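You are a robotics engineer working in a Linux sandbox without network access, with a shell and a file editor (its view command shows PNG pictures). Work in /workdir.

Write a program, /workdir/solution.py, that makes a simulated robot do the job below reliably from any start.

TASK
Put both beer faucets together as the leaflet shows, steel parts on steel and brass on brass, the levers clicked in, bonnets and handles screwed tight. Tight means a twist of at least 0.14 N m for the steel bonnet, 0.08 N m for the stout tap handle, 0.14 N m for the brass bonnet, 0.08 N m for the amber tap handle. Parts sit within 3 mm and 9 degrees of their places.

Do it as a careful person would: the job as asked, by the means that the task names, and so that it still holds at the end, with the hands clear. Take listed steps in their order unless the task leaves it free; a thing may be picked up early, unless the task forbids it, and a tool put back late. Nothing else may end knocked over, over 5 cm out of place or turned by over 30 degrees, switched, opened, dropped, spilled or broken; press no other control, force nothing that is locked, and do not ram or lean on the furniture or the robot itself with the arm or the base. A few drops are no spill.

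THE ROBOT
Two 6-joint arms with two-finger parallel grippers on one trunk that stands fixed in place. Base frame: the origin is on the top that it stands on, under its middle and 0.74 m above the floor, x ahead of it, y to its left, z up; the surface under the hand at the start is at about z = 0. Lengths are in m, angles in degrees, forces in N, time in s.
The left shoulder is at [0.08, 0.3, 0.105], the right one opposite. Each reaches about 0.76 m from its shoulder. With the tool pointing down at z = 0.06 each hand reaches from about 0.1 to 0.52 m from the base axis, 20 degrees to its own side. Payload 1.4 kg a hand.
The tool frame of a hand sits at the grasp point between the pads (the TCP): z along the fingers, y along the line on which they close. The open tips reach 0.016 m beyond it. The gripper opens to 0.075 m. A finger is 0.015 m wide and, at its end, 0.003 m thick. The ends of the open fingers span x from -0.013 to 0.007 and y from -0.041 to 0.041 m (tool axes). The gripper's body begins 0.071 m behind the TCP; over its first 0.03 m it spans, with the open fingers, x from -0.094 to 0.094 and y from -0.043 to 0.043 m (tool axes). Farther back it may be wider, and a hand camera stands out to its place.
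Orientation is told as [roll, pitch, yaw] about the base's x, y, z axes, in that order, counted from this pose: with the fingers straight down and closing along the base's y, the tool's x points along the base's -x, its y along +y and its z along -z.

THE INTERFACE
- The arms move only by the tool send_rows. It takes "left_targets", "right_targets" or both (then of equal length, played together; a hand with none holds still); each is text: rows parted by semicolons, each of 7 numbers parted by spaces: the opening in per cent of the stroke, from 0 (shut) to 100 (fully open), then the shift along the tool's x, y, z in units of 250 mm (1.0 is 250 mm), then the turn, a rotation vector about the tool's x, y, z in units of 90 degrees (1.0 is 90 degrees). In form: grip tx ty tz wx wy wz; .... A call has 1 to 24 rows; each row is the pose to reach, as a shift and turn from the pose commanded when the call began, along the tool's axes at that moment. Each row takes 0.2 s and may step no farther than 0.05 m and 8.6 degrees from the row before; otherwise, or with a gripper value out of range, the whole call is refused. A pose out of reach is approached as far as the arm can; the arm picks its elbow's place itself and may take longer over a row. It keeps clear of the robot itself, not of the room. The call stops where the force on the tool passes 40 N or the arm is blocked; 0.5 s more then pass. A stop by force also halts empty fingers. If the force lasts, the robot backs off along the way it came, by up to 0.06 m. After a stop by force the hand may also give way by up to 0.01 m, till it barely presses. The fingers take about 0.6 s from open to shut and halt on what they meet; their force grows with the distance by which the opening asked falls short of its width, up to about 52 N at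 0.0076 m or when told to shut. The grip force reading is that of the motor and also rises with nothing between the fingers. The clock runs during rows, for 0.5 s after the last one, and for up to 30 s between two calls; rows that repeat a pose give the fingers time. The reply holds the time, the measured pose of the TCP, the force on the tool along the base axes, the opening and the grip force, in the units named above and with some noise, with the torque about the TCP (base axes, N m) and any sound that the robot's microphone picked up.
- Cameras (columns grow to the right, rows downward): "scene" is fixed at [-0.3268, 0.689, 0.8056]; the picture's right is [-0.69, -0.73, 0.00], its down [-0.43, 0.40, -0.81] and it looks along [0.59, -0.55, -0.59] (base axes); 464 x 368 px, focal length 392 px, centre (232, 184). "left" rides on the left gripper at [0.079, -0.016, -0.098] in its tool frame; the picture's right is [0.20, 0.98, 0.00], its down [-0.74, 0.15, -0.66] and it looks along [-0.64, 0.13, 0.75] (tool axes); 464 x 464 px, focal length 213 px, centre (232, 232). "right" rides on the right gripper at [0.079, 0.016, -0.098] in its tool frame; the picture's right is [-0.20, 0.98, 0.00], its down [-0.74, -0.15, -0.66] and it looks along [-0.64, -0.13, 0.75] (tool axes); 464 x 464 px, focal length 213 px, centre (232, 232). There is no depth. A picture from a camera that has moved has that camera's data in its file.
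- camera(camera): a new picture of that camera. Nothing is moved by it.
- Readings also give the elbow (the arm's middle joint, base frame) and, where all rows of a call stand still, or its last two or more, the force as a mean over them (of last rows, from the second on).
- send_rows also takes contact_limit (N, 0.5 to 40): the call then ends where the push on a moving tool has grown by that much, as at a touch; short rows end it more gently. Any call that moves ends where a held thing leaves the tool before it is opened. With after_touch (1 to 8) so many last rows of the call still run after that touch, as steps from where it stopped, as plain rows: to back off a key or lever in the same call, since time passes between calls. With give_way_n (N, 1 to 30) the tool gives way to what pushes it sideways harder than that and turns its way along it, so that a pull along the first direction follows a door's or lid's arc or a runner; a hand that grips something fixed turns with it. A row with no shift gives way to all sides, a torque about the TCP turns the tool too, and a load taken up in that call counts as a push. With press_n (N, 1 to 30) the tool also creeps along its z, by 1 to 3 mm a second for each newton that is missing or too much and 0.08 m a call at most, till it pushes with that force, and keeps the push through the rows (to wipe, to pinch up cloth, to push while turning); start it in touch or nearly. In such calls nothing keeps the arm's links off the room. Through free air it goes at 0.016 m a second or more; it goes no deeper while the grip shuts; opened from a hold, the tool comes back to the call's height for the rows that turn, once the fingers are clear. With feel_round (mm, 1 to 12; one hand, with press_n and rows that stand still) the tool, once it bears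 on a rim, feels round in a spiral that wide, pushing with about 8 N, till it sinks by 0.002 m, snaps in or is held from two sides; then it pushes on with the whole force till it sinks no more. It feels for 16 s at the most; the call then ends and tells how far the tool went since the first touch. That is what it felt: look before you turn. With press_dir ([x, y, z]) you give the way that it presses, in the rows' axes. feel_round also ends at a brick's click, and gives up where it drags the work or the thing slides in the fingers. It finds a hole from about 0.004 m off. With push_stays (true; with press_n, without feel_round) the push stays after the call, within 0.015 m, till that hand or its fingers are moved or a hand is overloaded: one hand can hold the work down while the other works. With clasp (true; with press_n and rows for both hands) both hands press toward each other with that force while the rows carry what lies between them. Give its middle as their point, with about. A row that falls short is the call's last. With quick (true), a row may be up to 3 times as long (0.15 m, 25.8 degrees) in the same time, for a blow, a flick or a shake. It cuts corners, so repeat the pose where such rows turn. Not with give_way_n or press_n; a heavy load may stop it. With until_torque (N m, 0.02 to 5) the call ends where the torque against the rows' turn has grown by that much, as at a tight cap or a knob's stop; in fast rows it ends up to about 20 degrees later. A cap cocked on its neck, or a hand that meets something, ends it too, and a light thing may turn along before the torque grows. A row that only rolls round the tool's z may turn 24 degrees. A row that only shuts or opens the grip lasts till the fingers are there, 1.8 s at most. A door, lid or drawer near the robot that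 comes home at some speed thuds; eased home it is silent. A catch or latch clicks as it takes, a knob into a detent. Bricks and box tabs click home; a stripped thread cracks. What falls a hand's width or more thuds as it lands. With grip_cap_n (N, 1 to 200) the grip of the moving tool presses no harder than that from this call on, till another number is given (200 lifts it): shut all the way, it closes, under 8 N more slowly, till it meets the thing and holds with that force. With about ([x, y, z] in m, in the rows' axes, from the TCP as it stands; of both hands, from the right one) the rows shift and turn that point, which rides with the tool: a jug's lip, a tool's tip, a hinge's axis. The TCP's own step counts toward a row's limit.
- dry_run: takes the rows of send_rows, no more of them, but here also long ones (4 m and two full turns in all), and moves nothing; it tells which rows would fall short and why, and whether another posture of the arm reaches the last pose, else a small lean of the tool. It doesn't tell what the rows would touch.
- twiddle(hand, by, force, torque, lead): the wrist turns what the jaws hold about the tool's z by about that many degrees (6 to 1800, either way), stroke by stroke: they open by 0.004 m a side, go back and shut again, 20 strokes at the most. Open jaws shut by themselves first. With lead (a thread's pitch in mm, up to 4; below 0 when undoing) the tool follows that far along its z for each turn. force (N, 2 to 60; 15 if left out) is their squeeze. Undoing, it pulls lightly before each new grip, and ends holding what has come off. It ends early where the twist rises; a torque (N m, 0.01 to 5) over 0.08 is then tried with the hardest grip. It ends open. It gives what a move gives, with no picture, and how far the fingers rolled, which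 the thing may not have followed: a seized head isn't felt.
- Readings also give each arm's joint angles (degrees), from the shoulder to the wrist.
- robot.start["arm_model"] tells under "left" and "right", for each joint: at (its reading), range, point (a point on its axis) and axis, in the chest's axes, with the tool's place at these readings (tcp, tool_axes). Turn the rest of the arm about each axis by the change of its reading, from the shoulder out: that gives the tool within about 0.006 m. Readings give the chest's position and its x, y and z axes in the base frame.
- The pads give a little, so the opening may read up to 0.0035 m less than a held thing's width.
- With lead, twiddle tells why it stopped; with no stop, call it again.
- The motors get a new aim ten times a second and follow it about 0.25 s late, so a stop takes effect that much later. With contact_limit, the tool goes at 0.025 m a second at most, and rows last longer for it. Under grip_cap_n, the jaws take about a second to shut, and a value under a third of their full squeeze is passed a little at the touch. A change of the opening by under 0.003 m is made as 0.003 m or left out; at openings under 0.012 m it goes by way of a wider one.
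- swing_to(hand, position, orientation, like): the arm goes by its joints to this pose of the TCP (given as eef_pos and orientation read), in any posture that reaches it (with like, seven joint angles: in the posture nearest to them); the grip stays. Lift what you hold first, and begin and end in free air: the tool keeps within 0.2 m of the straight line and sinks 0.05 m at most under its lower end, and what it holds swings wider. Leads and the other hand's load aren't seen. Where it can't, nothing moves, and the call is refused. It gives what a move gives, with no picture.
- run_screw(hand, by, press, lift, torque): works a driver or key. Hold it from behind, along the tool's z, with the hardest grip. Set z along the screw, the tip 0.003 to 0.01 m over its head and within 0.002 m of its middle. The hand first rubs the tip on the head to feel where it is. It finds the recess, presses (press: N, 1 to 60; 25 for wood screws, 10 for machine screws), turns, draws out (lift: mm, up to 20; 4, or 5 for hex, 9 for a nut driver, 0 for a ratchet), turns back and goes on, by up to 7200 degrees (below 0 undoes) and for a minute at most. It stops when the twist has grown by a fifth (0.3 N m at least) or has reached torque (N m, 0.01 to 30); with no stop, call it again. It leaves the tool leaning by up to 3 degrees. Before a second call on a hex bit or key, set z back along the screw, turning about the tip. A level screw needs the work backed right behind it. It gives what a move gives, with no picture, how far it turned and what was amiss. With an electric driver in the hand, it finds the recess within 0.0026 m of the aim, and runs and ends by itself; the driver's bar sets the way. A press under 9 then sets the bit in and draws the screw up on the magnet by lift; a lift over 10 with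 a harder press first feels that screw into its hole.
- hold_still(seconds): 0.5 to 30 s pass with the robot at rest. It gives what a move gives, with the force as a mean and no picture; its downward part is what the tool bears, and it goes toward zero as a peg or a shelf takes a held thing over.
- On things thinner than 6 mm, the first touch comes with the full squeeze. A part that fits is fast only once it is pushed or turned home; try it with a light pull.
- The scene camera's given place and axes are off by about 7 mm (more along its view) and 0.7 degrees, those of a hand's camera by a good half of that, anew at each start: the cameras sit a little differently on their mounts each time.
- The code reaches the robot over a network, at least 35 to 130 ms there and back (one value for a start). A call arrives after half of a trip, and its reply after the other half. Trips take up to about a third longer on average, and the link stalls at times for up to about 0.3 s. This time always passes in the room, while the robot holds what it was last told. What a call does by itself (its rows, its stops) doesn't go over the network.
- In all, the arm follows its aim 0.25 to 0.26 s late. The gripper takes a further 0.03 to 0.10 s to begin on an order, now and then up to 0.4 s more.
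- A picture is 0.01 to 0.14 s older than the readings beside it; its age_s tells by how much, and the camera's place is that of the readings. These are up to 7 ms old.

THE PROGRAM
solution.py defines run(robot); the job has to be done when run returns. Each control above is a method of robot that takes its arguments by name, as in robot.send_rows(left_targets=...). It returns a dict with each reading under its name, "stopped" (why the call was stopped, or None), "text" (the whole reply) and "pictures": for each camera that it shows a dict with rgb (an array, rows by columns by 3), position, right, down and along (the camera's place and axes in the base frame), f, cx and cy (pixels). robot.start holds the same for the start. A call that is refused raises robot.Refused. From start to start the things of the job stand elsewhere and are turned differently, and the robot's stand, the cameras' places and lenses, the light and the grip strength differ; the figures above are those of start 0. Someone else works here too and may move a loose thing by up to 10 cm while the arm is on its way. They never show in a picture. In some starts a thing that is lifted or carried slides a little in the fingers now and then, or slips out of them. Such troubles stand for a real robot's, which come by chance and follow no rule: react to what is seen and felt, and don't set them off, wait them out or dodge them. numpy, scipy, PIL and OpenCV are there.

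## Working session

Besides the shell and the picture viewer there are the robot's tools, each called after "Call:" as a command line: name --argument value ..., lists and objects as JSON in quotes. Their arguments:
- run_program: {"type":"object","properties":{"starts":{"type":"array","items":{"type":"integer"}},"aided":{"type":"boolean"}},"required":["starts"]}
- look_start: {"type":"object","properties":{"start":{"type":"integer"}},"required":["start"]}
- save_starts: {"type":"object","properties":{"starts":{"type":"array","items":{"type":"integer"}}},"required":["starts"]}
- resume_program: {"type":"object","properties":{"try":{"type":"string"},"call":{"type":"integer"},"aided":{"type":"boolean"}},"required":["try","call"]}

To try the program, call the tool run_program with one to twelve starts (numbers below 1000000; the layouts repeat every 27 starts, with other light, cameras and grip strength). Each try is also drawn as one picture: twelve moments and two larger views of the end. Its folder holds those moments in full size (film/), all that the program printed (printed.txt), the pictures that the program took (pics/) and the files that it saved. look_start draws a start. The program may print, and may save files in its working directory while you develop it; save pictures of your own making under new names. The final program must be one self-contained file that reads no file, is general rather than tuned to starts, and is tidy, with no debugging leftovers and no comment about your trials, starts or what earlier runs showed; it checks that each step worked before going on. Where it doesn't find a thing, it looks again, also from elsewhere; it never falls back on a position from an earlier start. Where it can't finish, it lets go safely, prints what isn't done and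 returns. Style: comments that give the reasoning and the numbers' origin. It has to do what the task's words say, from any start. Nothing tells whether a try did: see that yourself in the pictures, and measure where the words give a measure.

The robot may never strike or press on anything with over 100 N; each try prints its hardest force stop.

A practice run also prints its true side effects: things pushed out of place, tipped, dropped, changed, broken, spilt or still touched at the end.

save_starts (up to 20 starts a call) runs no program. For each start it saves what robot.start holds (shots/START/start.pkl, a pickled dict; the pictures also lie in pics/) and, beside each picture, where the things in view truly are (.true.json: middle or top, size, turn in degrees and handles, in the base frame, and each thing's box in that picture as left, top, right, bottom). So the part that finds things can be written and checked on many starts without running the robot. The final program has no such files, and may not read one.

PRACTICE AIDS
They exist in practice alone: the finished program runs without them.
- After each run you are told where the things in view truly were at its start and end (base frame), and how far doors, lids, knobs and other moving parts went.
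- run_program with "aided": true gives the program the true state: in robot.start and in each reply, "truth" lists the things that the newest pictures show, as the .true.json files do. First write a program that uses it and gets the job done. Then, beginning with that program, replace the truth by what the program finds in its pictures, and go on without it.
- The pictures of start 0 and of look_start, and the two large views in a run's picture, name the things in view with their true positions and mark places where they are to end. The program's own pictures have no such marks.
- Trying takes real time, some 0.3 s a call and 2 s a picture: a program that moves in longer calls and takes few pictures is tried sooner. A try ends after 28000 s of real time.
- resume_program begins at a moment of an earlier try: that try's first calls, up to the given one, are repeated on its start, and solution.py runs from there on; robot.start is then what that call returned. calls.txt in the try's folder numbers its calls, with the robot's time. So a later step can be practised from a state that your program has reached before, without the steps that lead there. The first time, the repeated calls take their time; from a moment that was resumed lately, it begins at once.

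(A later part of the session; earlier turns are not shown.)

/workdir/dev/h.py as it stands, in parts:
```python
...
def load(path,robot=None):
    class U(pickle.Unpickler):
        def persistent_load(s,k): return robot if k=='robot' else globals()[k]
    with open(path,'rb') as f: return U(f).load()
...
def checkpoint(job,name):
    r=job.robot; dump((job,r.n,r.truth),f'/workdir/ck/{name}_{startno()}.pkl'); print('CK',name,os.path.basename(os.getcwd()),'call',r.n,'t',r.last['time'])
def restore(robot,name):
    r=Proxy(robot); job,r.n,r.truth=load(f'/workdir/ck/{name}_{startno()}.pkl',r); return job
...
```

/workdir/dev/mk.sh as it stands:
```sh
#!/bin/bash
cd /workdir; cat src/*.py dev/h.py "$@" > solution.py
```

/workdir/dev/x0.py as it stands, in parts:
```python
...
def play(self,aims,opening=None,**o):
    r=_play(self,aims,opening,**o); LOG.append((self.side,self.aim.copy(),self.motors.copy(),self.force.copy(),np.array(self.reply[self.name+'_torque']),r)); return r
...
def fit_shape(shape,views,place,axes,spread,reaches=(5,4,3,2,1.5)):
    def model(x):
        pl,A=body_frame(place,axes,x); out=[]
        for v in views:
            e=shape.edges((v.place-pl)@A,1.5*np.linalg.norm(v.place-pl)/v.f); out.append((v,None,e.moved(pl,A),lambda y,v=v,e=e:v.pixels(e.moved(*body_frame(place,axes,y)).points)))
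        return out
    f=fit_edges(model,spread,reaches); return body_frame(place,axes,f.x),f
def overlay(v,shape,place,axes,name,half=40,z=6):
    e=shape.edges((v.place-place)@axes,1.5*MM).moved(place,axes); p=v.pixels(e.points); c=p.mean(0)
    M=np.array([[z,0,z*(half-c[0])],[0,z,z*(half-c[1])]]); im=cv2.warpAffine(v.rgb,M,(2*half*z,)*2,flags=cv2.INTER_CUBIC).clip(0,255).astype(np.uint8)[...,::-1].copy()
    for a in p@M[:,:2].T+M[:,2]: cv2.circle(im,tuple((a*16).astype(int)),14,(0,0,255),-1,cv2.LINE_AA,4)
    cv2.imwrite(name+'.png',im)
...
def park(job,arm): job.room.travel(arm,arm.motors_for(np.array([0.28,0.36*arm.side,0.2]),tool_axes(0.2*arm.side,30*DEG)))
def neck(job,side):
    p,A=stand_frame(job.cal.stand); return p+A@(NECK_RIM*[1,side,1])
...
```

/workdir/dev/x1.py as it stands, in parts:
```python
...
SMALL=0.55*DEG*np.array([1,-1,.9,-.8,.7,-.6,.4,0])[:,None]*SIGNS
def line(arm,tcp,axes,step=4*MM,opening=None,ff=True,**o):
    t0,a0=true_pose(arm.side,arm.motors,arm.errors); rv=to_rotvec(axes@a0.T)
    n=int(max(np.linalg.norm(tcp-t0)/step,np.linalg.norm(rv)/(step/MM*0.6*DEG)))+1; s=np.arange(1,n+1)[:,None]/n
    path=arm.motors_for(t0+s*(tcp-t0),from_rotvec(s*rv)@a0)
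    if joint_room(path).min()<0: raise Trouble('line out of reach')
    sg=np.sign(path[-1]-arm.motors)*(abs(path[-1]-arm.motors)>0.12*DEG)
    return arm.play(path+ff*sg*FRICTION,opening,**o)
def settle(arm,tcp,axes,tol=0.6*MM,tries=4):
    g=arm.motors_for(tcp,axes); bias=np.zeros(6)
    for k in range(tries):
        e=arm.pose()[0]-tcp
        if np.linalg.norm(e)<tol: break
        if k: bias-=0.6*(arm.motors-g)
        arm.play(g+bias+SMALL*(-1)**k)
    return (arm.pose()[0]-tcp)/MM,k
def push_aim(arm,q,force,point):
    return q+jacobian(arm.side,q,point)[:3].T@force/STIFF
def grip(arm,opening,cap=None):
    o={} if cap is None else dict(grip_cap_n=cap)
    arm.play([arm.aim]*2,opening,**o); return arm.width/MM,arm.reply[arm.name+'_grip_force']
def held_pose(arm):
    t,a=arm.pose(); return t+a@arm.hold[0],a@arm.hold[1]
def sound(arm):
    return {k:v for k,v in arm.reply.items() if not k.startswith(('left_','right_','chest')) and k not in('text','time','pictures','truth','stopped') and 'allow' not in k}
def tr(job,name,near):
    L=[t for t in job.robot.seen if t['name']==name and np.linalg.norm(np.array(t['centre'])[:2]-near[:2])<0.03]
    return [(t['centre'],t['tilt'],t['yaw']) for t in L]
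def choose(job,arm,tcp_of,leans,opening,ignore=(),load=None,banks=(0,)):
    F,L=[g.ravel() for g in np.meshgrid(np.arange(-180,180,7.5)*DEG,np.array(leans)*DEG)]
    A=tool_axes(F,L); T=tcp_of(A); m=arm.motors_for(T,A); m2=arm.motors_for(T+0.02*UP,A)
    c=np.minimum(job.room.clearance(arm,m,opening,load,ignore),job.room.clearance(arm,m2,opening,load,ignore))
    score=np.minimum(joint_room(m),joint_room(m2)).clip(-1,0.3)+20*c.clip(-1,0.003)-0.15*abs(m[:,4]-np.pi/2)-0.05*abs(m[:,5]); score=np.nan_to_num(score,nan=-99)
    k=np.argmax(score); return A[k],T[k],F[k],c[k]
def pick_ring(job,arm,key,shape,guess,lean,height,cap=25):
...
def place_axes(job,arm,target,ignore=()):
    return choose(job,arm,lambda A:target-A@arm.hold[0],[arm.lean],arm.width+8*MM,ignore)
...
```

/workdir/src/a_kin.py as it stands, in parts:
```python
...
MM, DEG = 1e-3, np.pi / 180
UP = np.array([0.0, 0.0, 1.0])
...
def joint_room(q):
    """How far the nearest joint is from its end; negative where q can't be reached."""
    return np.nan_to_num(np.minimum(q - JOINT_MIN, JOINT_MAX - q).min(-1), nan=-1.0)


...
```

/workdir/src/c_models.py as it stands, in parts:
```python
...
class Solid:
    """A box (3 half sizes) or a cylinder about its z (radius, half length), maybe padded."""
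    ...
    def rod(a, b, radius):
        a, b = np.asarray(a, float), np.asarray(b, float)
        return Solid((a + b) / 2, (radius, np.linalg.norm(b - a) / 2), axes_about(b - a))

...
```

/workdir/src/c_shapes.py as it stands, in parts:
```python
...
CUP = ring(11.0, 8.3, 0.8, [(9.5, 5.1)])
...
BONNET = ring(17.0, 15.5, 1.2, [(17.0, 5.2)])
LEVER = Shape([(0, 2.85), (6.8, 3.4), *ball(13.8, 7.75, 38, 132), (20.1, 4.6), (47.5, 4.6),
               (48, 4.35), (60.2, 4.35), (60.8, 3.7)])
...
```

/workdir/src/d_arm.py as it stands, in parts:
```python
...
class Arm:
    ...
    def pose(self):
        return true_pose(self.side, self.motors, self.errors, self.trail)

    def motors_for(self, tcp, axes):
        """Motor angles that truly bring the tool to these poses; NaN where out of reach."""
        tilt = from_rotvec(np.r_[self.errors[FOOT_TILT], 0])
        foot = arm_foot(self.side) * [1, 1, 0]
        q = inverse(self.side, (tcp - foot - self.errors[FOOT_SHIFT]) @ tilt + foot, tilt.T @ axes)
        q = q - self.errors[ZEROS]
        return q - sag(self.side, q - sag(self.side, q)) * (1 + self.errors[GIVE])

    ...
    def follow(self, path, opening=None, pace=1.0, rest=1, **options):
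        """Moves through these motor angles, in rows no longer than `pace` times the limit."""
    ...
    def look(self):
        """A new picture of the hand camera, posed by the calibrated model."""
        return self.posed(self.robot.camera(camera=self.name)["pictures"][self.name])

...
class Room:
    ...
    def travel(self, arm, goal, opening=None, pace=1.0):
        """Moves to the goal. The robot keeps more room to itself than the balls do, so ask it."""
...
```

```bash
cd /workdir && cat src/e_calib.py
```

```text
# ======================================================================================
# Self-calibration. The readings are off by degrees, the fits allow half a millimetre. So
# each hand camera measures its own mount on the fingers, and its arm's errors on the stand.
# ======================================================================================

STAND_GUESS = np.array([0.27, 0.0, 0.0])  # x, y, yaw: midway between the arms
STAND_SPREAD = np.array([0.1, 0.1, 20 * DEG])


def stand_frame(stand):
    return np.array([stand[0], stand[1], 0.0]), turn(2, stand[2])


def nudged(pose, twist, pivot):
    """A pose turned about the pivot by twist[3:] and shifted by twist[:3]."""
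    turned = from_rotvec(twist[3:])
    return pivot + turned @ (pose[0] - pivot) + twist[:3], turned @ pose[1]


def twist_between(a, b, pivot):
    turned = b[1] @ a[1].T
    return np.r_[b[0] - pivot - turned @ (a[0] - pivot), to_rotvec(turned)]


def fit_mount(side, views, start=None):
    """The camera's mount error, from the open fingers' outlines in these pictures."""
    edges = finger_edges(STROKE)
    views = [copy.copy(view) for view in views]
    for view in views:
        view.blocked = np.zeros_like(view.blocked)
    if start is None:
        steps = np.arange(-13, 13.1, 1.3) * MM
        shifts = np.stack(np.meshgrid(steps, steps, steps), -1).reshape(-1, 1, 3)
        merit = 0
        for view in views:
            normals = edges.in_picture(view, camera_mount(side))[1]
            pixels = view.pixels(edges.points - shifts, camera_mount(side))
            grey = view.rgb.mean(-1)
            step = sample(grey, pixels + 2 * normals) - sample(grey, pixels - 2 * normals)
            merit = merit + np.clip(step, -25, 25).sum(1)
        start = np.r_[shifts[merit.argmax(), 0], 0, 0, 0]

    def model(x):
        return [(view, camera_mount(side, x), edges,
                 lambda y, view=view: view.pixels(edges.points, camera_mount(side, y)))
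                for view in views]

    return fit_edges(model, ERROR_SPREAD[MOUNT], [3, 2, 1.5], start)


def find_labels(view):
    """The stand's pose that puts its two white labels on bright patches framed by dark."""
    inner = np.array([(x, y, 0) for x in (-7, 7) for y in (-24, -8, 8, 24)]) * MM
    outer = np.array([(x, y, 0) for x in (-19, 19) for y in (-24, -8, 8, 24)]
                     + [(0, -43, 0), (0, 43, 0)]) * MM
    xs, ys = np.arange(-0.1, 0.1, 3 * MM), np.arange(-0.13, 0.13, 4 * MM)
    places = np.stack(np.meshgrid(xs, ys, [0]), -1).reshape(-1, 1, 3) + STAND_GUESS * [1, 1, 0]
    grey = cv2.GaussianBlur(view.rgb.mean(-1), (0, 0), 1)
    best = (-np.inf, None)
    for yaw in np.arange(-24, 25, 3) * DEG:
        merit = np.inf
        for side in (-1, 1):
            bright, dark = (sample(grey, view.pixels(
                places + (points + LABEL_MIDDLE * [1, side, 1]) @ turn(2, yaw).T))
                for points in (inner, outer))
            merit = np.minimum(merit, bright.mean(1) - dark.mean(1) - dark.std(1) - bright.std(1))
        best = max(best, (merit.max(), (*places[merit.argmax(), 0, :2], yaw)))
    return np.array(best[1])


class Calibration:
    PIVOT = np.array([0.0, 0.0, 0.1])

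    def __init__(self, arms):
        self.arms = arms
        self.stand = STAND_GUESS.copy()
        self.sightings = []
        self.mounts = {}

    def in_stand(self, pose, stand):
        place, axes = stand_frame(stand)
        return (pose[0] - place) @ axes, axes.T @ pose[1]

    def joint_twists(self, view, errors):
        """How the camera moves in the stand's frame with each joint, as 6 columns."""
        poses = [self.in_stand(true_camera(view.side, view.motors + step, errors), self.stand)
                 for step in 1e-5 * np.eye(7, 6, -1)]
        return np.stack([twist_between(poses[0], pose, self.PIVOT) for pose in poses[1:]], 1) / 1e-5

    def sight(self, view, rough=False, reaches=(7, 5, 3, 2, 1.5)):
        """Fits the camera's pose to the stand's edges and keeps it if it fits well."""
        guess = self.in_stand((view.place, view.axes), find_labels(view) if rough else self.stand)

        def model(x):
            pose = nudged(guess, x, self.PIVOT)
            edges = stand_edges(pose[0])
            return [(view, pose, edges,
                     lambda y: view.pixels(edges.points, nudged(guess, y, self.PIVOT)))]

        spread = [8 * MM] * 3 + [3 * DEG] * 3 if rough else [4 * MM] * 3 + [1 * DEG] * 3
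        fit = fit_edges(model, spread, (14, 10, 10) + reaches if rough else reaches)
        good = fit.share > 0.6 and fit.count > 60
        if good:
            self.sightings.append((view, nudged(guess, fit.x, self.PIVOT), fit.information))
        return good

    def solve(self):
        """Finds the stand's pose and both arms' errors from all that was seen so far."""
        sides = (1, -1)
        weights = []
        for view, _, information in self.sightings:
            noise = self.joint_twists(view, self.arms[view.side].errors) * JOINT_NOISE
            variance = np.linalg.inv(information + np.eye(6)) + noise @ noise.T
            weights.append(np.linalg.cholesky(np.linalg.inv(variance)).T)
        spread = np.r_[STAND_SPREAD, ERROR_SPREAD, ERROR_SPREAD]
        prior = np.r_[STAND_GUESS, np.zeros(2 * len(ERROR_SPREAD))]

        def misfits(scaled):
            x = prior + scaled * spread
            errors = dict(zip(sides, x[3:].reshape(2, -1)))
            out = [scaled]
            for side in sides:
                mine = [k for k, seen in enumerate(self.sightings) if seen[0].side == side]
                if side in self.mounts:
                    mount, weight = self.mounts[side]
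                    out.append(weight @ (errors[side][MOUNT] - mount))
                if mine:
                    views = [self.sightings[k][0] for k in mine]
                    cameras = true_camera(side, np.array([view.motors for view in views]),
                                          errors[side], np.array([view.trail for view in views]))
                    for k, camera in zip(mine, zip(*cameras)):
                        out.append(weights[k] @ twist_between(
                            self.sightings[k][1], self.in_stand(camera, x[:3]), self.PIVOT))
            return np.concatenate(out)

        now = np.r_[self.stand, self.arms[1].errors, self.arms[-1].errors]
        found = least_squares(misfits, (now - prior) / spread, loss="soft_l1", f_scale=2,
                              max_nfev=12)
        x = prior + found.x * spread
        self.stand = x[:3]
        for side, errors in zip(sides, x[3:].reshape(2, -1)):
            self.arms[side].errors = errors
        return found

    def measure_mount(self, arm, views):
        known = self.mounts.get(arm.side)
        fit = fit_mount(arm.side, views, known and known[0])
        if fit.share < 0.5:
            return False
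        # All pictures show the same outline, so more of them don't beat the model's own error.
        variance = np.linalg.inv(fit.information + np.diag(ERROR_SPREAD[MOUNT]**-2))
        variance += np.diag([0.1 * MM] * 3 + [0] * 3)**2
        self.mounts[arm.side] = fit.x, np.linalg.cholesky(np.linalg.inv(variance)).T
        if known is None:
            arm.errors[MOUNT] = fit.x
        return True
```

```bash
cd /workdir && cat dev/h.py dev/t_cal.py dev/x0.py dev/x1.py dev/t3.py
```

```text
# ---------------- dev harness (not part of the final program) ----------------
import pickle,os,time,sys
np.set_printoptions(precision=2,suppress=True,linewidth=200)
VERBOSE=True
class Proxy:
    def __init__(s,robot):
        s.r=robot; s.start=robot.start; s.Refused=robot.Refused; s.n=0; s.truth={}; s.last=robot.start; s.log=[]; s.note(robot.start)
    def note(s,rep):
        if 'time' in rep: s.last=rep
        s.seen=rep.get('truth') or []
        if isinstance(s.seen,dict): s.seen=s.seen.get('things',[])
        for t in s.seen:
            L=s.truth.setdefault(t['name'],[]); two=t['name'] in('lever seat','bearing cup','drying board')
            if not two: L[:]=[t]; continue
            d=[np.linalg.norm(np.array(o['centre'])-t['centre']) for o in L]
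            if d and min(d)<0.01: L[int(np.argmin(d))]=t
            else: L.append(t)
    def __getattr__(s,name):
        f=getattr(s.r,name)
        def call(**k):
            s.n+=1; rep=f(**k); s.note(rep)
            if name=='dry_run' and 'short' in rep['text'] and VERBOSE: print('DRY',rep['text'][:260],len(str(k).split(';')),str(k).split(';')[-1])
            return rep
        return call
class P_(pickle.Pickler):
    def persistent_id(s,o):
        if isinstance(o,Proxy): return 'robot'
        if isinstance(o,type) and globals().get(o.__name__) is o and o.__name__!='Rotation': return o.__name__
        return None
def dump(o,path):
    with open(path,'wb') as f: P_(f).dump(o)
def load(path,robot=None):
    class U(pickle.Unpickler):
        def persistent_load(s,k): return robot if k=='robot' else globals()[k]
    with open(path,'rb') as f: return U(f).load()
def startno(): return os.path.basename(os.getcwd()).split('start')[-1]
def checkpoint(job,name):
    r=job.robot; dump((job,r.n,r.truth),f'/workdir/ck/{name}_{startno()}.pkl'); print('CK',name,os.path.basename(os.getcwd()),'call',r.n,'t',r.last['time'])
def restore(robot,name):
    r=Proxy(robot); job,r.n,r.truth=load(f'/workdir/ck/{name}_{startno()}.pkl',r); return job
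def snap(view,name): cv2.imwrite(name+'.png',view.rgb[...,::-1].astype(np.uint8))

def calibrate(job):
    arms,room,cal=job.arms,job.room,job.cal
    room.solids['stand']=[Solid.box((0.13,-0.21,0),(0.42,0.21,0.135))]
    room.solids['cards']=[Solid.box((0.45,-0.7,0),(0.8,0.7,0.3))]
    job.views=[]
    for arm in arms.values():
        views=[arm.posed(job.robot.start['pictures'][arm.name])]
        cal.measure_mount(arm,views)
        arm.follow([arm.motors_for(np.array([0.33,0.3*arm.side,0.15]),tool_axes(0,10*DEG))])
    for arm in arms.values():
        used=[]; views=[]; good=0
        while good<12 and len(used)<20:
            place,axes=stand_frame(cal.stand)
            if good==0:
                motors,eyes,sl=room.viewpoints(arm,np.array([0.3,0,0.1]),(0.28,0.33),(25*DEG,55*DEG),margin=0.03)
                k=np.argmin(abs(motors-arm.motors).max(1)+5*(eyes[:,2]<0.28))
            else:
                motors,eyes,sl=room.viewpoints(arm,place+0.07*UP,(0.17,0.30),(10*DEG,60*DEG))
                d=np.linalg.norm(motors[:,None]-np.array(used),axis=-1).min(1)
                k=np.argmax(np.minimum(d,(0.5 if good<3 else 9))-0.25*abs(motors-arm.motors).max(1))
            room.travel(arm,motors[k]); used.append(motors[k])
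            v=arm.look(); views.append(v)
            ok=cal.sight(v,rough=good==0,reaches=(10,7,5,3,2,1.5) if good<4 else (4,3,2,1.5))
            if ok:
                good+=1; f=cal.solve()
                room.solids['stand']=[s.moved(*stand_frame(cal.stand)) for s in stand_solids()]
            if len(views) in (3,): cal.measure_mount(arm,views)
        cal.measure_mount(arm,views); f=cal.solve(); job.views+=views
        print(arm.name,good,len(used),'cost %.0f/%d'%(2*f.cost,len(f.fun)-49))
        room.travel(arm,arm.motors_for(np.array([0.28,0.36*arm.side,0.2]),tool_axes(0.2*arm.side,30*DEG)))
    print('stand',cal.stand/[MM,MM,DEG])
    for arm in arms.values(): print((arm.errors/np.r_[[MM]*3,[DEG]*9,[MM]*3,[DEG]*2,[1]*6])[:17])
class Job: pass
def setup(robot):
    np.set_printoptions(precision=2,suppress=True,linewidth=200)
    job=Job(); job.robot=robot; job.arms={s:Arm(robot,s) for s in (1,-1)}; job.room=Room(job.arms); job.cal=Calibration(job.arms)
    return job
def jacobian(side,q,point=np.zeros(3)):
    tcp,axes=forward(side,q+1e-6*np.eye(7,6,-1)); p=tcp+axes@point
    return np.c_[p[1:]-p[0],to_rotvec(axes[1:]@axes[0].T)].T/1e-6
LOG=[]
_play=Arm.play
def play(self,aims,opening=None,**o):
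    r=_play(self,aims,opening,**o); LOG.append((self.side,self.aim.copy(),self.motors.copy(),self.force.copy(),np.array(self.reply[self.name+'_torque']),r)); return r
Arm.play=play
def body_frame(place,axes,x):
    return place+axes@x[:3],axes@from_rotvec(np.r_[x[3:5],0])
def fit_shape(shape,views,place,axes,spread,reaches=(5,4,3,2,1.5)):
    def model(x):
        pl,A=body_frame(place,axes,x); out=[]
        for v in views:
            e=shape.edges((v.place-pl)@A,1.5*np.linalg.norm(v.place-pl)/v.f); out.append((v,None,e.moved(pl,A),lambda y,v=v,e=e:v.pixels(e.moved(*body_frame(place,axes,y)).points)))
        return out
    f=fit_edges(model,spread,reaches); return body_frame(place,axes,f.x),f
def overlay(v,shape,place,axes,name,half=40,z=6):
    e=shape.edges((v.place-place)@axes,1.5*MM).moved(place,axes); p=v.pixels(e.points); c=p.mean(0)
    M=np.array([[z,0,z*(half-c[0])],[0,z,z*(half-c[1])]]); im=cv2.warpAffine(v.rgb,M,(2*half*z,)*2,flags=cv2.INTER_CUBIC).clip(0,255).astype(np.uint8)[...,::-1].copy()
    for a in p@M[:,:2].T+M[:,2]: cv2.circle(im,tuple((a*16).astype(int)),14,(0,0,255),-1,cv2.LINE_AA,4)
    cv2.imwrite(name+'.png',im)
def close_views(job,arm,c,n=2,dist=(0.09,0.14),slant=(20,50)):
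    views=[]
    for _ in range(n+3):
        m,e,s=job.room.viewpoints(arm,c,dist,np.array(slant)*DEG,count=20000,margin=0.012,spot=(232,130))
        d=unit(e-c); score=np.linalg.norm(e-c,axis=1)+0.02*abs(m-arm.motors).max(1)
        if views: score-=0.1*np.linalg.norm(d[:,None]-np.array([unit(v.place-c) for v in views]),axis=-1).min(1)
        try: job.room.travel(arm,m[np.argmin(score)])
        except Trouble as ex: print(ex); continue
        views.append(arm.look())
        if len(views)==n: break
    return views
def park(job,arm): job.room.travel(arm,arm.motors_for(np.array([0.28,0.36*arm.side,0.2]),tool_axes(0.2*arm.side,30*DEG)))
def neck(job,side):
    p,A=stand_frame(job.cal.stand); return p+A@(NECK_RIM*[1,side,1])
def truth_solids(job,skip=()):
    for name,L in job.robot.truth.items():
        for k,t in enumerate(L):
            c=np.array(t['centre']); s=np.array(t['size']); key=f'{name}{k}'
            job.room.solids.pop(key,None)
            if key in skip or (c[2]>0.1 and s[2]<0.2): continue
            if t['tilt']>45:
                d=heading((t['yaw']+90*('handle' in name))*DEG)*s[2]/2; job.room.solids[key]=[Solid.rod(c-d,c+d,s[0]/2)]
            else: job.room.solids[key]=[Solid(c,s/2,turn(2,t['yaw']*DEG))]
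STIFF=np.array([80,80,80,10,10,10.])
SIGNS=np.array([0.7,1,-1,1,-1,0.7])
SMALL=0.55*DEG*np.array([1,-1,.9,-.8,.7,-.6,.4,0])[:,None]*SIGNS
def line(arm,tcp,axes,step=4*MM,opening=None,ff=True,**o):
    t0,a0=true_pose(arm.side,arm.motors,arm.errors); rv=to_rotvec(axes@a0.T)
    n=int(max(np.linalg.norm(tcp-t0)/step,np.linalg.norm(rv)/(step/MM*0.6*DEG)))+1; s=np.arange(1,n+1)[:,None]/n
    path=arm.motors_for(t0+s*(tcp-t0),from_rotvec(s*rv)@a0)
    if joint_room(path).min()<0: raise Trouble('line out of reach')
    sg=np.sign(path[-1]-arm.motors)*(abs(path[-1]-arm.motors)>0.12*DEG)
    return arm.play(path+ff*sg*FRICTION,opening,**o)
def settle(arm,tcp,axes,tol=0.6*MM,tries=4):
    g=arm.motors_for(tcp,axes); bias=np.zeros(6)
    for k in range(tries):
        e=arm.pose()[0]-tcp
        if np.linalg.norm(e)<tol: break
        if k: bias-=0.6*(arm.motors-g)
        arm.play(g+bias+SMALL*(-1)**k)
    return (arm.pose()[0]-tcp)/MM,k
def push_aim(arm,q,force,point):
    return q+jacobian(arm.side,q,point)[:3].T@force/STIFF
def grip(arm,opening,cap=None):
    o={} if cap is None else dict(grip_cap_n=cap)
    arm.play([arm.aim]*2,opening,**o); return arm.width/MM,arm.reply[arm.name+'_grip_force']
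def held_pose(arm):
    t,a=arm.pose(); return t+a@arm.hold[0],a@arm.hold[1]
def sound(arm):
    return {k:v for k,v in arm.reply.items() if not k.startswith(('left_','right_','chest')) and k not in('text','time','pictures','truth','stopped') and 'allow' not in k}
def tr(job,name,near):
    L=[t for t in job.robot.seen if t['name']==name and np.linalg.norm(np.array(t['centre'])[:2]-near[:2])<0.03]
    return [(t['centre'],t['tilt'],t['yaw']) for t in L]
def choose(job,arm,tcp_of,leans,opening,ignore=(),load=None,banks=(0,)):
    F,L=[g.ravel() for g in np.meshgrid(np.arange(-180,180,7.5)*DEG,np.array(leans)*DEG)]
    A=tool_axes(F,L); T=tcp_of(A); m=arm.motors_for(T,A); m2=arm.motors_for(T+0.02*UP,A)
    c=np.minimum(job.room.clearance(arm,m,opening,load,ignore),job.room.clearance(arm,m2,opening,load,ignore))
    score=np.minimum(joint_room(m),joint_room(m2)).clip(-1,0.3)+20*c.clip(-1,0.003)-0.15*abs(m[:,4]-np.pi/2)-0.05*abs(m[:,5]); score=np.nan_to_num(score,nan=-99)
    k=np.argmax(score); return A[k],T[k],F[k],c[k]
def pick_ring(job,arm,key,shape,guess,lean,height,cap=25):
    V=close_views(job,arm,guess+shape.length/2*UP)
    (pl,_),f=fit_shape(shape,V,guess*[1,1,0],np.eye(3),[5*MM,5*MM,0.5*MM,1e-4,1e-4],(10,7,5,3,2,1.5)); print('ring',pl/MM,'share %.2f'%f.share)
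    for k,v in enumerate(V): overlay(v,shape,pl,np.eye(3),f'{key}_see{k}')
    pad=np.array([0.5,0,15.6])*MM; op=2*shape.radius+14*MM
    A,T,F,c=choose(job,arm,lambda A:pl+height*UP-A@pad,[lean],op,(key,)); print('pick facing',F/DEG,c/MM)
    job.room.solids.pop(key); job.room.travel(arm,arm.motors_for(T+0.03*UP,A),op)
    line(arm,T+0.006*UP,A); settle(arm,T+0.006*UP,A,1*MM); line(arm,T,A,2*MM); print('settle',settle(arm,T,A))
    t,a=arm.pose(); print('grip',grip(arm,0,cap),(arm.pose()[0]-t)/MM); t,a=arm.pose()
    foot=a.T@(pl-t); foot[1]=0; up=unit(a.T@UP*[1,0,1]); arm.hold=foot,axes_about(up); arm.lean=np.arctan2(-up[0],-up[2])/DEG
    line(arm,T+0.03*UP,A); v=arm.look(); overlay(v,shape,*held_pose(arm),f'{key}_held'); print('width',arm.width/MM,'hold',foot/MM,arm.lean)
def place_axes(job,arm,target,ignore=()):
    return choose(job,arm,lambda A:target-A@arm.hold[0],[arm.lean],arm.width+8*MM,ignore)
PADS=np.array([(5.6,0,15.6),(-8,0,15.6)])*MM
def pick_rod(job,arm,key,shape,centre,axis,leans,h,depth,cap=40):
    V=close_views(job,arm,centre,2,(0.10+shape.length/3,0.14+shape.length/3),(10,40))
    (pl,B),f=fit_shape(shape,V,centre-axis*shape.length/2,axes_about(axis),[4*MM]*3+[4*DEG]*2,(7,5,3,2,1.5)); print('rod',pl/MM,B[:,2],'share %.2f'%f.share)
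    for k,v in enumerate(V): overlay(v,shape,pl,B,f'{key}_see{k}',80,3)
    ax=B[:,2]; down=unit(-UP+ax*ax[2]); B=np.stack([down,np.cross(ax,down),ax],1); op=2*shape.radius_at(h)+16*MM; best=None
    for lean in leans:
        A=B@tool_axes(0,lean*DEG); pad=PADS[np.argmax(PADS@A.T@down)]; T=pl+h*ax+depth*down-A@pad
        m=arm.motors_for(T+np.array([[0],[0.03]])*UP,A); c=job.room.clearance(arm,m,op,ignore=(key,)).min(); print(lean,joint_room(m).min()/DEG,c/MM)
        if best is None and c>-0.5*MM and joint_room(m).min()>3*DEG: best=A,T
    A,T=best
    job.room.travel(arm,arm.motors_for(T+0.03*UP,A),op); job.room.solids.pop(key)
    line(arm,T+0.006*UP,A); settle(arm,T+0.006*UP,A,1*MM); line(arm,T,A,2*MM); print('settle',settle(arm,T,A,0.8*MM))
    t,a=arm.pose(); print('grip',grip(arm,0,cap),(arm.pose()[0]-t)/MM); t,a=arm.pose()
    foot=a.T@(pl-t); foot[1]=0; up=unit(a.T@ax*[1,0,1]); arm.hold=foot,axes_about(up); arm.lean=np.arctan2(-up[0],-up[2])/DEG
    arm.load=np.array([[*(foot+up*z),shape.radius_at(z)] for z in np.linspace(0.003,shape.length-0.004,8)])
    line(arm,T+0.04*UP,A); v=arm.look(); overlay(v,shape,*held_pose(arm),f'{key}_held',120,2); print('width',arm.width/MM,'hold',foot/MM,arm.lean)
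def put_seat(job,arm,side):
    N=neck(job,side); A,T,F,c=place_axes(job,arm,N); print('place',F/DEG,c/MM)
    job.room.travel(arm,arm.motors_for(T+0.025*UP,A)); line(arm,T+0.004*UP,A); print(settle(arm,T+0.004*UP,A,0.5*MM))
    line(arm,T-0.002*UP,A,1.5*MM); g=arm.motors_for(T-0.003*UP,A)
    arm.play(push_aim(arm,g,-2*UP,arm.hold[0])+SMALL); print('seat in',(held_pose(arm)[0]-N)/MM,arm.force)
    arm.play([arm.motors]*2); grip(arm,0.026); line(arm,T+0.03*UP,A); arm.look(); print(tr(job,'lever seat',N))
def run(robot):
    job=restore(robot,'cal'); truth_solids(job); arm=job.arms[1]
    pick_ring(job,arm,'lever seat0',SEAT,np.array([0.422,0.173,0]),22,4.2*MM); put_seat(job,arm,-1); checkpoint(job,'seat')
    pick_rod(job,arm,'brass lever0',LEVER,np.array([0.2135,0.135,0.006]),unit(np.array([1,0,-.08])),[62,66,70,80,90],42*MM,3.8*MM)
    N=neck(job,-1); A,T,F,c=place_axes(job,arm,N+0.002*UP); T=T-0.002*UP; print('place',F/DEG,c/MM)
    job.room.travel(arm,arm.motors_for(T+0.025*UP,A)); line(arm,T+0.004*UP,A); print(settle(arm,T+0.004*UP,A,0.5*MM))
    overlay(arm.look(),LEVER,*held_pose(arm),'hover',80,3); checkpoint(job,'hover')
    line(arm,T-0.022*UP,A,2*MM); print('in',(held_pose(arm)[0]-N)/MM,arm.force,sound(arm))
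    g=arm.motors_for(T-0.025*UP,A); last=0
    for F in(1,3,6,9,12,16,20):
        s=arm.play([push_aim(arm,g,-f*UP,arm.hold[0]) for f in np.linspace(last,F,4)]); last=F; p,a=held_pose(arm); print(F,s,(p-N)/MM,a[:,2],arm.force,sound(arm))
        if F in(1,20): overlay(arm.look(),LEVER,*held_pose(arm),'in%d'%F,80,3); print(tr(job,'brass lever',N))
    arm.play([push_aim(arm,g,-f*UP,arm.hold[0]) for f in np.linspace(last,0,8)])
    arm.play([arm.motors]*2); print(grip(arm,0.026),sound(arm)); arm.load=arm.load[:0]; line(arm,T-0.025*UP-0.04*A[:,2],A); v=arm.look(); overlay(v,LEVER,N-0.0254*UP,np.eye(3),'after',80,3); print(tr(job,'brass lever',N))
    checkpoint(job,'lever')
```

View /workdir/start0/pics/000_scene.png

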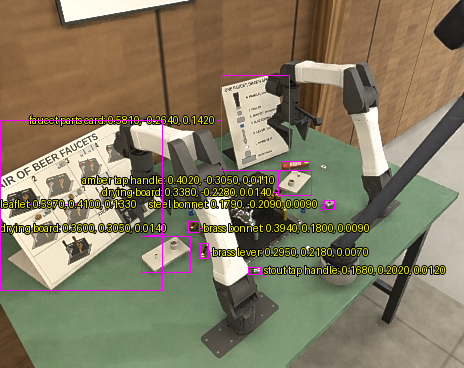

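```bash
cd /workdir && ls runs | tail -8; ls runs/021_start1 runs/021_start1/pics | head -80; tail -15 runs/021_start1/calls.txt | cut -c1-260; cat runs/021_start1/printed.txt | tail -30; cat dev/mont.py dev/lib.py; ls pics tmp | head -80
```

```text
015_start0
016_start0
016_start1
017_start0
018_start0
019_start0
020_start0
021_start1
runs/021_start1:
brass lever0_held.png
brass lever0_see0.png
brass lever0_see1.png
calls.txt
film
film.png
hover.png
in1.png
lever seat0_held.png
lever seat0_see0.png
lever seat0_see1.png
pics
printed.txt
solution.py

runs/021_start1/pics:
099_left.json
099_left.png
103_left.json
103_left.png
120_left.json
120_left.png
135_left.json
135_left.png
139_left.json
139_left.png
142_left.json
142_left.png
152_left.json
152_left.png
163_left.json
163_left.png
166_left.json
166_left.png
130 195.4 s send_rows
131 198.0 s send_rows
132 199.5 s send_rows
133 201.7 s send_rows
134 204.0 s send_rows
135 206.2 s send_rows
136 208.5 s send_rows
137 208.6 s camera
138 211.9 s send_rows
139 213.3 s send_rows
140 213.5 s camera
141 214.9 s send_rows
142 216.4 s send_rows
143 217.8 s send_rows
144 219.8 s send_rows
6 None [  0.32   0.47 -20.  ] [-0.01  0.01  1.  ] [-1.7  2.9  7.6] {'head pan, tilt': [-4.7, 59.1]}
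9 None [ -0.75   1.04 -23.23] [-0. -0.  1.] [-1.6  2.6 10.8] {'head pan, tilt': [-4.7, 59.1]}
12 stopped in row 4 (left hand): the arm was blocked; the commanded pose is now the measured one [  0.47  -1.42 -17.55] [-0.01  0.02  1.  ] [0.  0.9 0.4] {'head pan, tilt': [-4.7, 59.1], 'stops so far': 1, 'stopped in row 4 (left hand)': 'the arm was blocked; the commanded pose is now the measured one'}
Traceback (most recent call last):
  File "solution.py", line 690, in play
    reply = self.robot.send_rows(**self.rows(batch), **options)
  File "solution.py", line 1058, in call
    s.n+=1; rep=f(**k); s.note(rep)
                ~^^^^^
Refused: row 1 steps farther than a row can; nothing moved

The above exception was the direct cause of the following exception:

Traceback (most recent call last):
  File "solution.py", line 1244, in run
    s=arm.play([push_aim(arm,g,-f*UP,arm.hold[0]) for f in np.linspace(last,F,4)]); last=F; p,a=held_pose(arm); print(F,s,(p-N)/MM,a[:,2],arm.force,sound(arm))
  File "solution.py", line 1123, in play
    r=_play(self,aims,opening,**o); LOG.append((self.side,self.aim.copy(),self.motors.copy(),self.force.copy(),np.array(self.reply[self.name+'_torque']),r)); return r
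  File "solution.py", line 692, in play
    raise Trouble(f"a move was refused ({refusal})") from refusal
<run_path>.Trouble: a move was refused (row 1 steps farther than a row can; nothing moved)
#!/usr/bin/env python3
# usage: mont.py out cols scale [r] files...
import sys,cv2,numpy as np,os
out,cols,sc=sys.argv[1],int(sys.argv[2]),float(sys.argv[3]); fs=sys.argv[4:]
rot=False;crop=None
while not fs[0].endswith('.png'):
    if fs[0]=='r': rot=True
    else: crop=[int(v) for v in fs[0].split(',')]
    fs=fs[1:]
ims=[]
for f in fs:
    im=cv2.imread(f)
    if crop: im=im[crop[1]:crop[3],crop[0]:crop[2]]
    if rot: im=im[::-1,::-1]
    im=cv2.resize(im,None,fx=sc,fy=sc,interpolation=cv2.INTER_CUBIC if sc>=1 else cv2.INTER_AREA)
    cv2.putText(im,os.path.basename(f)[:-4],(3,14),0,0.5,(0,255,255),1)
    ims.append(im)
h=max(i.shape[0] for i in ims); w=max(i.shape[1] for i in ims)
W=np.zeros((h*((len(ims)+cols-1)//cols),w*cols,3),np.uint8)
for k,i in enumerate(ims): W[h*(k//cols):h*(k//cols)+i.shape[0],w*(k%cols):w*(k%cols)+i.shape[1]]=i
cv2.imwrite(out,W)
import glob
_src=''.join(open(f).read() for f in sorted(glob.glob('/workdir/src/*.py')))+open('/workdir/dev/h.py').read()
exec(compile(_src,'src','exec'))
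class Job: pass
pics:

tmp:
a.png
m.png
sba.pkl
```

```bash
cd /workdir && cat runs/021_start1/printed.txt | head -30; python3 dev/mont.py tmp/m.png 2 1.6 runs/021_start1/pics/163_left.png runs/021_start1/pics/166_left.png start0/pics/000_right.png start0/pics/000_left.png
```

```text
ring [421.65 173.31  -0.91] share 0.98
pick facing -22.5 2.2965823454165495
settle (array([ 0.03, -0.8 ,  0.22]), 3)
grip (15.5, 23.2) [ 0.08 -0.16  0.13]
width 15.5 hold [ 2.65  0.   19.64] 22.04934427295963
place -67.5 3.7042822836639324
(array([ 0.46, -0.42,  2.1 ]), 3)
seat in [ 0.21  0.36 -2.5 ] [ 0.5 -3.1  3.6]
[]
CK seat 021_start1 call 113 t 166.3
rod [182.82 135.39  10.44] [ 1.    0.02 -0.08] share 0.76
62 8.177553073793671 -14.304932750225111
66 11.145669944656614 -9.109473377681937
70 14.075257207176625 -1.874174335734431
80 21.18364914028589 4.477845083550815
90 27.85120329580779 3.1626403544046355
settle (array([-0.13,  0.67,  0.03]), 1)
grip (7.7, 37.9) [0.19 0.15 0.01]
width 7.7 hold [34.07  0.   19.22] 79.9801743337105
place -67.5 1.3563179224171489
(array([-0.15,  0.14, -1.08]), 3)
CK hover 021_start1 call 137 t 208.5
in [  0.91   0.17 -15.43] [-1.4  3.9  3.9] {'head pan, tilt': [-4.7, 59.1]}
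1 None [  0.77  -0.36 -16.69] [-0.01  0.02  1.  ] [-0.9  4.3  3.3] {'head pan, tilt': [-4.7, 59.1]}
[([0.235, -0.11, 0.146], 0, 114.0)]
3 None [  0.7   -0.14 -18.33] [-0.01  0.01  1.  ] [-1.9  2.7  6.3] {'head pan, tilt': [-4.7, 59.1]}
6 None [  0.32   0.47 -20.  ] [-0.01  0.01  1.  ] [-1.7  2.9  7.6] {'head pan, tilt': [-4.7, 59.1]}
9 None [ -0.75   1.04 -23.23] [-0. -0.  1.] [-1.6  2.6 10.8] {'head pan, tilt': [-4.7, 59.1]}
12 stopped in row 4 (left hand): the arm was blocked; the commanded pose is now the measured one [  0.47  -1.42 -17.55] [-0.01  0.02  1.  ] [0.  0.9 0.4] {'head pan, tilt': [-4.7, 59.1], 'stops so far': 1, 'stopped in row 4 (left hand)': 'the arm was blocked; the commanded pose is now the measured one'}
Traceback (most recent call last):
```

View /workdir/tmp/m.png

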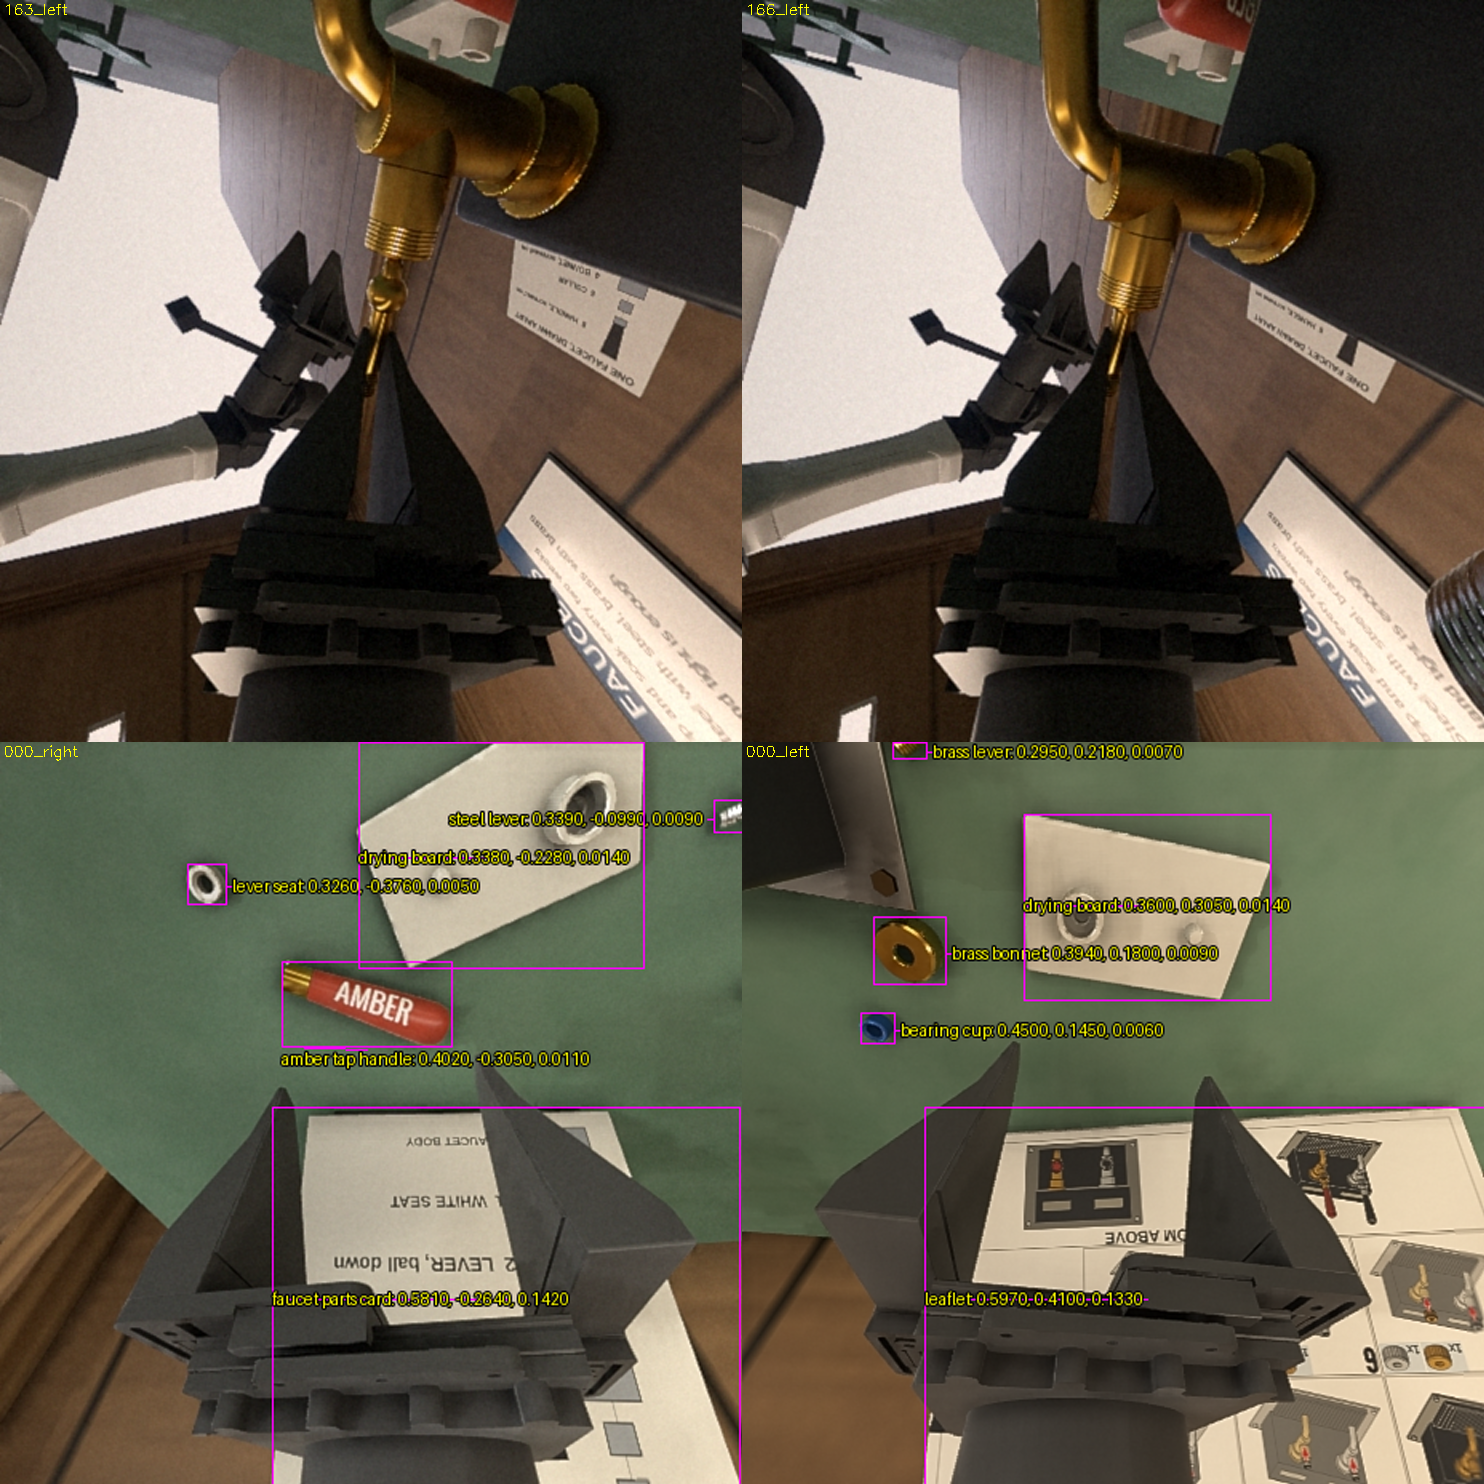

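```bash
cd /workdir && cat > dev/t3.py <<'E'
def rigid(job,arm,tcp_of,leans,op,ignore=()):
    return choose(job,arm,tcp_of,leans,op,ignore)
def run(robot):
    job=restore(robot,'hover'); arm=job.arms[1]
    N=neck(job,-1); t,A=arm.pose(); A,T,F,c=place_axes(job,arm,N+0.002*UP); T=T-0.002*UP
    line(arm,T-0.018*UP,A,2*MM); print('in',(held_pose(arm)[0]-N)/MM,arm.force,sound(arm))
    arm.play([arm.motors]*2); print(grip(arm,0.026),sound(arm)); arm.load=arm.load[:0]; t,a=arm.pose(); line(arm,t-0.04*A[:,2],A); v=arm.look(); print(tr(job,'brass lever',N))
    (pl,B),f=fit_shape(LEVER,[v],N-0.0155*UP,np.eye(3),[1*MM,1*MM,3*MM,3*DEG,3*DEG]); print((pl-N)/MM,B[:,2],f.share); overlay(v,LEVER,pl,B,'after',80,3)
    job.room.solids['lv']=[Solid.rod(N,N+0.047*UP,0.006)]
    top=N+0.045*UP
    A,T,F,c=choose(job,arm,lambda A:top-0.006*UP-A@np.array([0,0,0.008]),[22],0.024); print('top',F/DEG,c/MM,joint_room(arm.motors_for(T,A))/DEG,arm.motors_for(T,A)/DEG)
    job.room.travel(arm,arm.motors_for(T+0.025*UP,A),0.024); v=arm.look(); overlay(v,LEVER,pl,B,'top',80,3); print(tr(job,'brass lever',N),tr(job,'lever seat',N))
    line(arm,T,A); print(settle(arm,T,A)); print(grip(arm,0,40)); checkpoint(job,'top')
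    g=arm.motors.copy(); last=0; p0=arm.pose()[0]
    for F in(3,6,9,12,15,18,22,26,30):
        s=arm.play([push_aim(arm,g,-f*UP,np.array([0,0,0.008])) for f in np.linspace(last,F,4)]); last=F; print(F,s,(arm.pose()[0]-p0)/MM,arm.force,sound(arm))
        if s or arm.pose()[0][2]-p0[2]<-0.012: break
    arm.look(); print(tr(job,'brass lever',N))
    arm.follow([arm.motors]); print(grip(arm,0.026),sound(arm)); line(arm,T+0.025*UP,A); v=arm.look(); overlay(v,LEVER,N-0.0254*UP,np.eye(3),'after2',80,3); print(tr(job,'brass lever',N))
    checkpoint(job,'lever')
E
dev/mk.sh dev/t_cal.py dev/x0.py dev/x1.py dev/t3.py
```

```text
(no output)
```

Call:
resume_program --try "021_start1" --call 137 --aided true

```text
start 1: the program ran to its end; ended at 247 s after 25 calls; force stops 0; side effects: none; picture: runs/022_start1/film.png
truly, at the start (base frame, m): lever seat middle [0.424, 0.169, 0.005], turned 100.0 degrees; steel collar middle [0.44, 0.054, 0.007], turned 103.0 degrees; lever seat middle [0.482, -0.186, 0.005], turned 127.0 degrees; bearing cup middle [0.5, -0.296, 0.006], turned 45.0 degrees; steel bonnet middle [0.133, -0.151, 0.009], turned 83.0 degrees; stout tap handle middle [0.147, 0.002, 0.013], turned 138.0 degrees; brass lever middle [0.217, 0.132, 0.007], turned 0.0 degrees; brass bonnet middle [0.28, 0.133, 0.009], turned 102.0 degrees; amber tap handle middle [0.332, -0.225, 0.011], turned -107.0 degrees; drying board middle [0.36, -0.305, 0.014], turned -90.0 degrees; drying board middle [0.36, 0.205, 0.014], turned -90.0 degrees; leaflet middle [0.597, 0.315, 0.133], turned -78.0 degrees; faucet parts card middle [0.614, -0.28, 0.142], turned -89.0 degrees
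truly, at the end (base frame, m): lever seat middle [0.482, -0.186, 0.005], turned 127.0 degrees; bearing cup middle [0.5, -0.296, 0.006], turned 45.0 degrees; steel bonnet middle [0.133, -0.151, 0.009], turned 83.0 degrees; stout tap handle middle [0.147, 0.002, 0.013], turned 138.0 degrees; brass lever middle [0.235, -0.11, 0.136], turned 118.0 degrees; brass bonnet middle [0.28, 0.133, 0.009], turned 102.0 degrees; amber tap handle middle [0.332, -0.225, 0.011], turned -107.0 degrees; drying board middle [0.36, -0.305, 0.014], turned -90.0 degrees; faucet parts card middle [0.614, -0.28, 0.142], turned -89.0 degrees; drying board middle [0.36, 0.205, 0.014], turned -90.0 degrees
in [  0.69   0.7  -13.27] [-2.1  3.7  4.2] {'head pan, tilt': [-4.7, 59.1]}
(25.7, 0.1) {'head pan, tilt': [-4.7, 59.1]}
[([0.235, -0.11, 0.149], 1, 118.0)]
[  0.87  -0.   -13.97] [ 0.03 -0.06  1.  ] 0.6212121212121212
top -67.5 5.826887727484455 14.861647298371272 [66.58 29.84 53.59 73.14 88.86  1.77]
[([0.235, -0.11, 0.149], 1, 118.0)] []
(array([ 0.2 ,  0.74, -1.03]), 3)
(7.7, 39.0)
CK top 022_start1 call 151 t 232.9
3 None [ 0.2   0.31 -3.53] [-1.8  4.  -0.5] {'head pan, tilt': [-4.7, 59.1]}
6 None [ 0.27  0.24 -4.92] [ 1.2 -1.3  5. ] {'head pan, tilt': [-4.7, 59.1]}
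9 None [ 0.25  0.6  -6.51] [ 0.7 -3.4  8.2] {'head pan, tilt': [-4.7, 59.1]}
12 None [ 0.23  0.86 -7.68] [ 1.1 -3.8 12. ] {'head pan, tilt': [-4.7, 59.1]}
15 None [ 0.12  1.26 -8.96] [-0.4 -2.2 12.7] {'head pan, tilt': [-4.7, 59.1]}
18 None [  0.2    1.45 -16.8 ] [-0.9 -2.6 13.2] {'head pan, tilt': [-4.7, 59.1], 'heard': 'snap'}
[([0.235, -0.11, 0.136], 1, 118.0)]
(25.7, 0.0) {'head pan, tilt': [-4.7, 59.1]}
[([0.235, -0.11, 0.136], 1, 118.0)]
CK lever 022_start1 call 162 t 247.1
```

```bash
cd /workdir
cat >> dev/x1.py <<'E'
def put_on_stem(job,arm,side,shape,name,drop):
    N=neck(job,side); top=N+0.0354*UP; A,T,F,c=place_axes(job,arm,top+0.003*UP,('lv',)); T=T-0.003*UP; print('place',F/DEG,c/MM)
    arm.load=np.array([[*(arm.hold[0]+arm.hold[1][:,2]*shape.length/2),shape.radius]])
    job.room.travel(arm,arm.motors_for(T+0.015*UP,A)); arm.load=arm.load[:0]; line(arm,T+0.004*UP,A); print(settle(arm,T+0.004*UP,A,0.5*MM))
    v=arm.look(); overlay(v,LEVER,N-0.0254*UP,np.eye(3),name+'_hover',80,3)
    (pl,B),f=fit_shape(LEVER,[v],N-0.0254*UP,np.eye(3),[1*MM,1*MM,1*MM,2*DEG,2*DEG]); print('lever top',(pl+B[:,2]*LEVER.length-top)/MM,B[:,2],f.share)
    line(arm,T-0.002*UP,A,1.5*MM); g=arm.motors_for(T-0.003*UP,A)
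    arm.play(push_aim(arm,g,-2*UP,arm.hold[0])+SMALL); print('on',(held_pose(arm)[0]-top)/MM,arm.force)
    line(arm,T-drop*UP,A,2*MM); print('down',(held_pose(arm)[0]-N)/MM,arm.force,sound(arm))
    return A,T
E
cat > dev/t3.py <<'E'
def run(robot):
    job=restore(robot,'lever'); L=job.arms[1]; arm=job.arms[-1]; N=neck(job,-1)
    job.room.solids['lv']=[Solid.rod(N,N+0.0354*UP,0.005)]
    park(job,L)
    pick_ring(job,arm,'bearing cup0',CUP,np.array([0.498,-0.292,0]),22,5*MM)
    A,T=put_on_stem(job,arm,-1,CUP,'cup',0.0375)
    arm.play([arm.motors]*2); print(grip(arm,0.026),sound(arm)); line(arm,T+0.015*UP,A); v=arm.look(); print(tr(job,'bearing cup',N),tr(job,'brass lever',N)); overlay(v,CUP,N-0.011*UP,np.eye(3),'cup_after',60,4)
    park(job,arm); checkpoint(job,'cup'); arm=L
    pick_ring(job,arm,'brass bonnet0',BONNET,np.array([0.278,0.137,0]),22,5*MM)
    A,T=put_on_stem(job,arm,-1,BONNET,'bonnet',0.037)
    v=arm.look(); print(tr(job,'brass bonnet',N)); overlay(v,BONNET,*held_pose(arm),'bonnet_on',60,4); checkpoint(job,'bonnet')
E
dev/mk.sh dev/t_cal.py dev/x0.py dev/x1.py dev/t3.py
```

```text
(no output)
```

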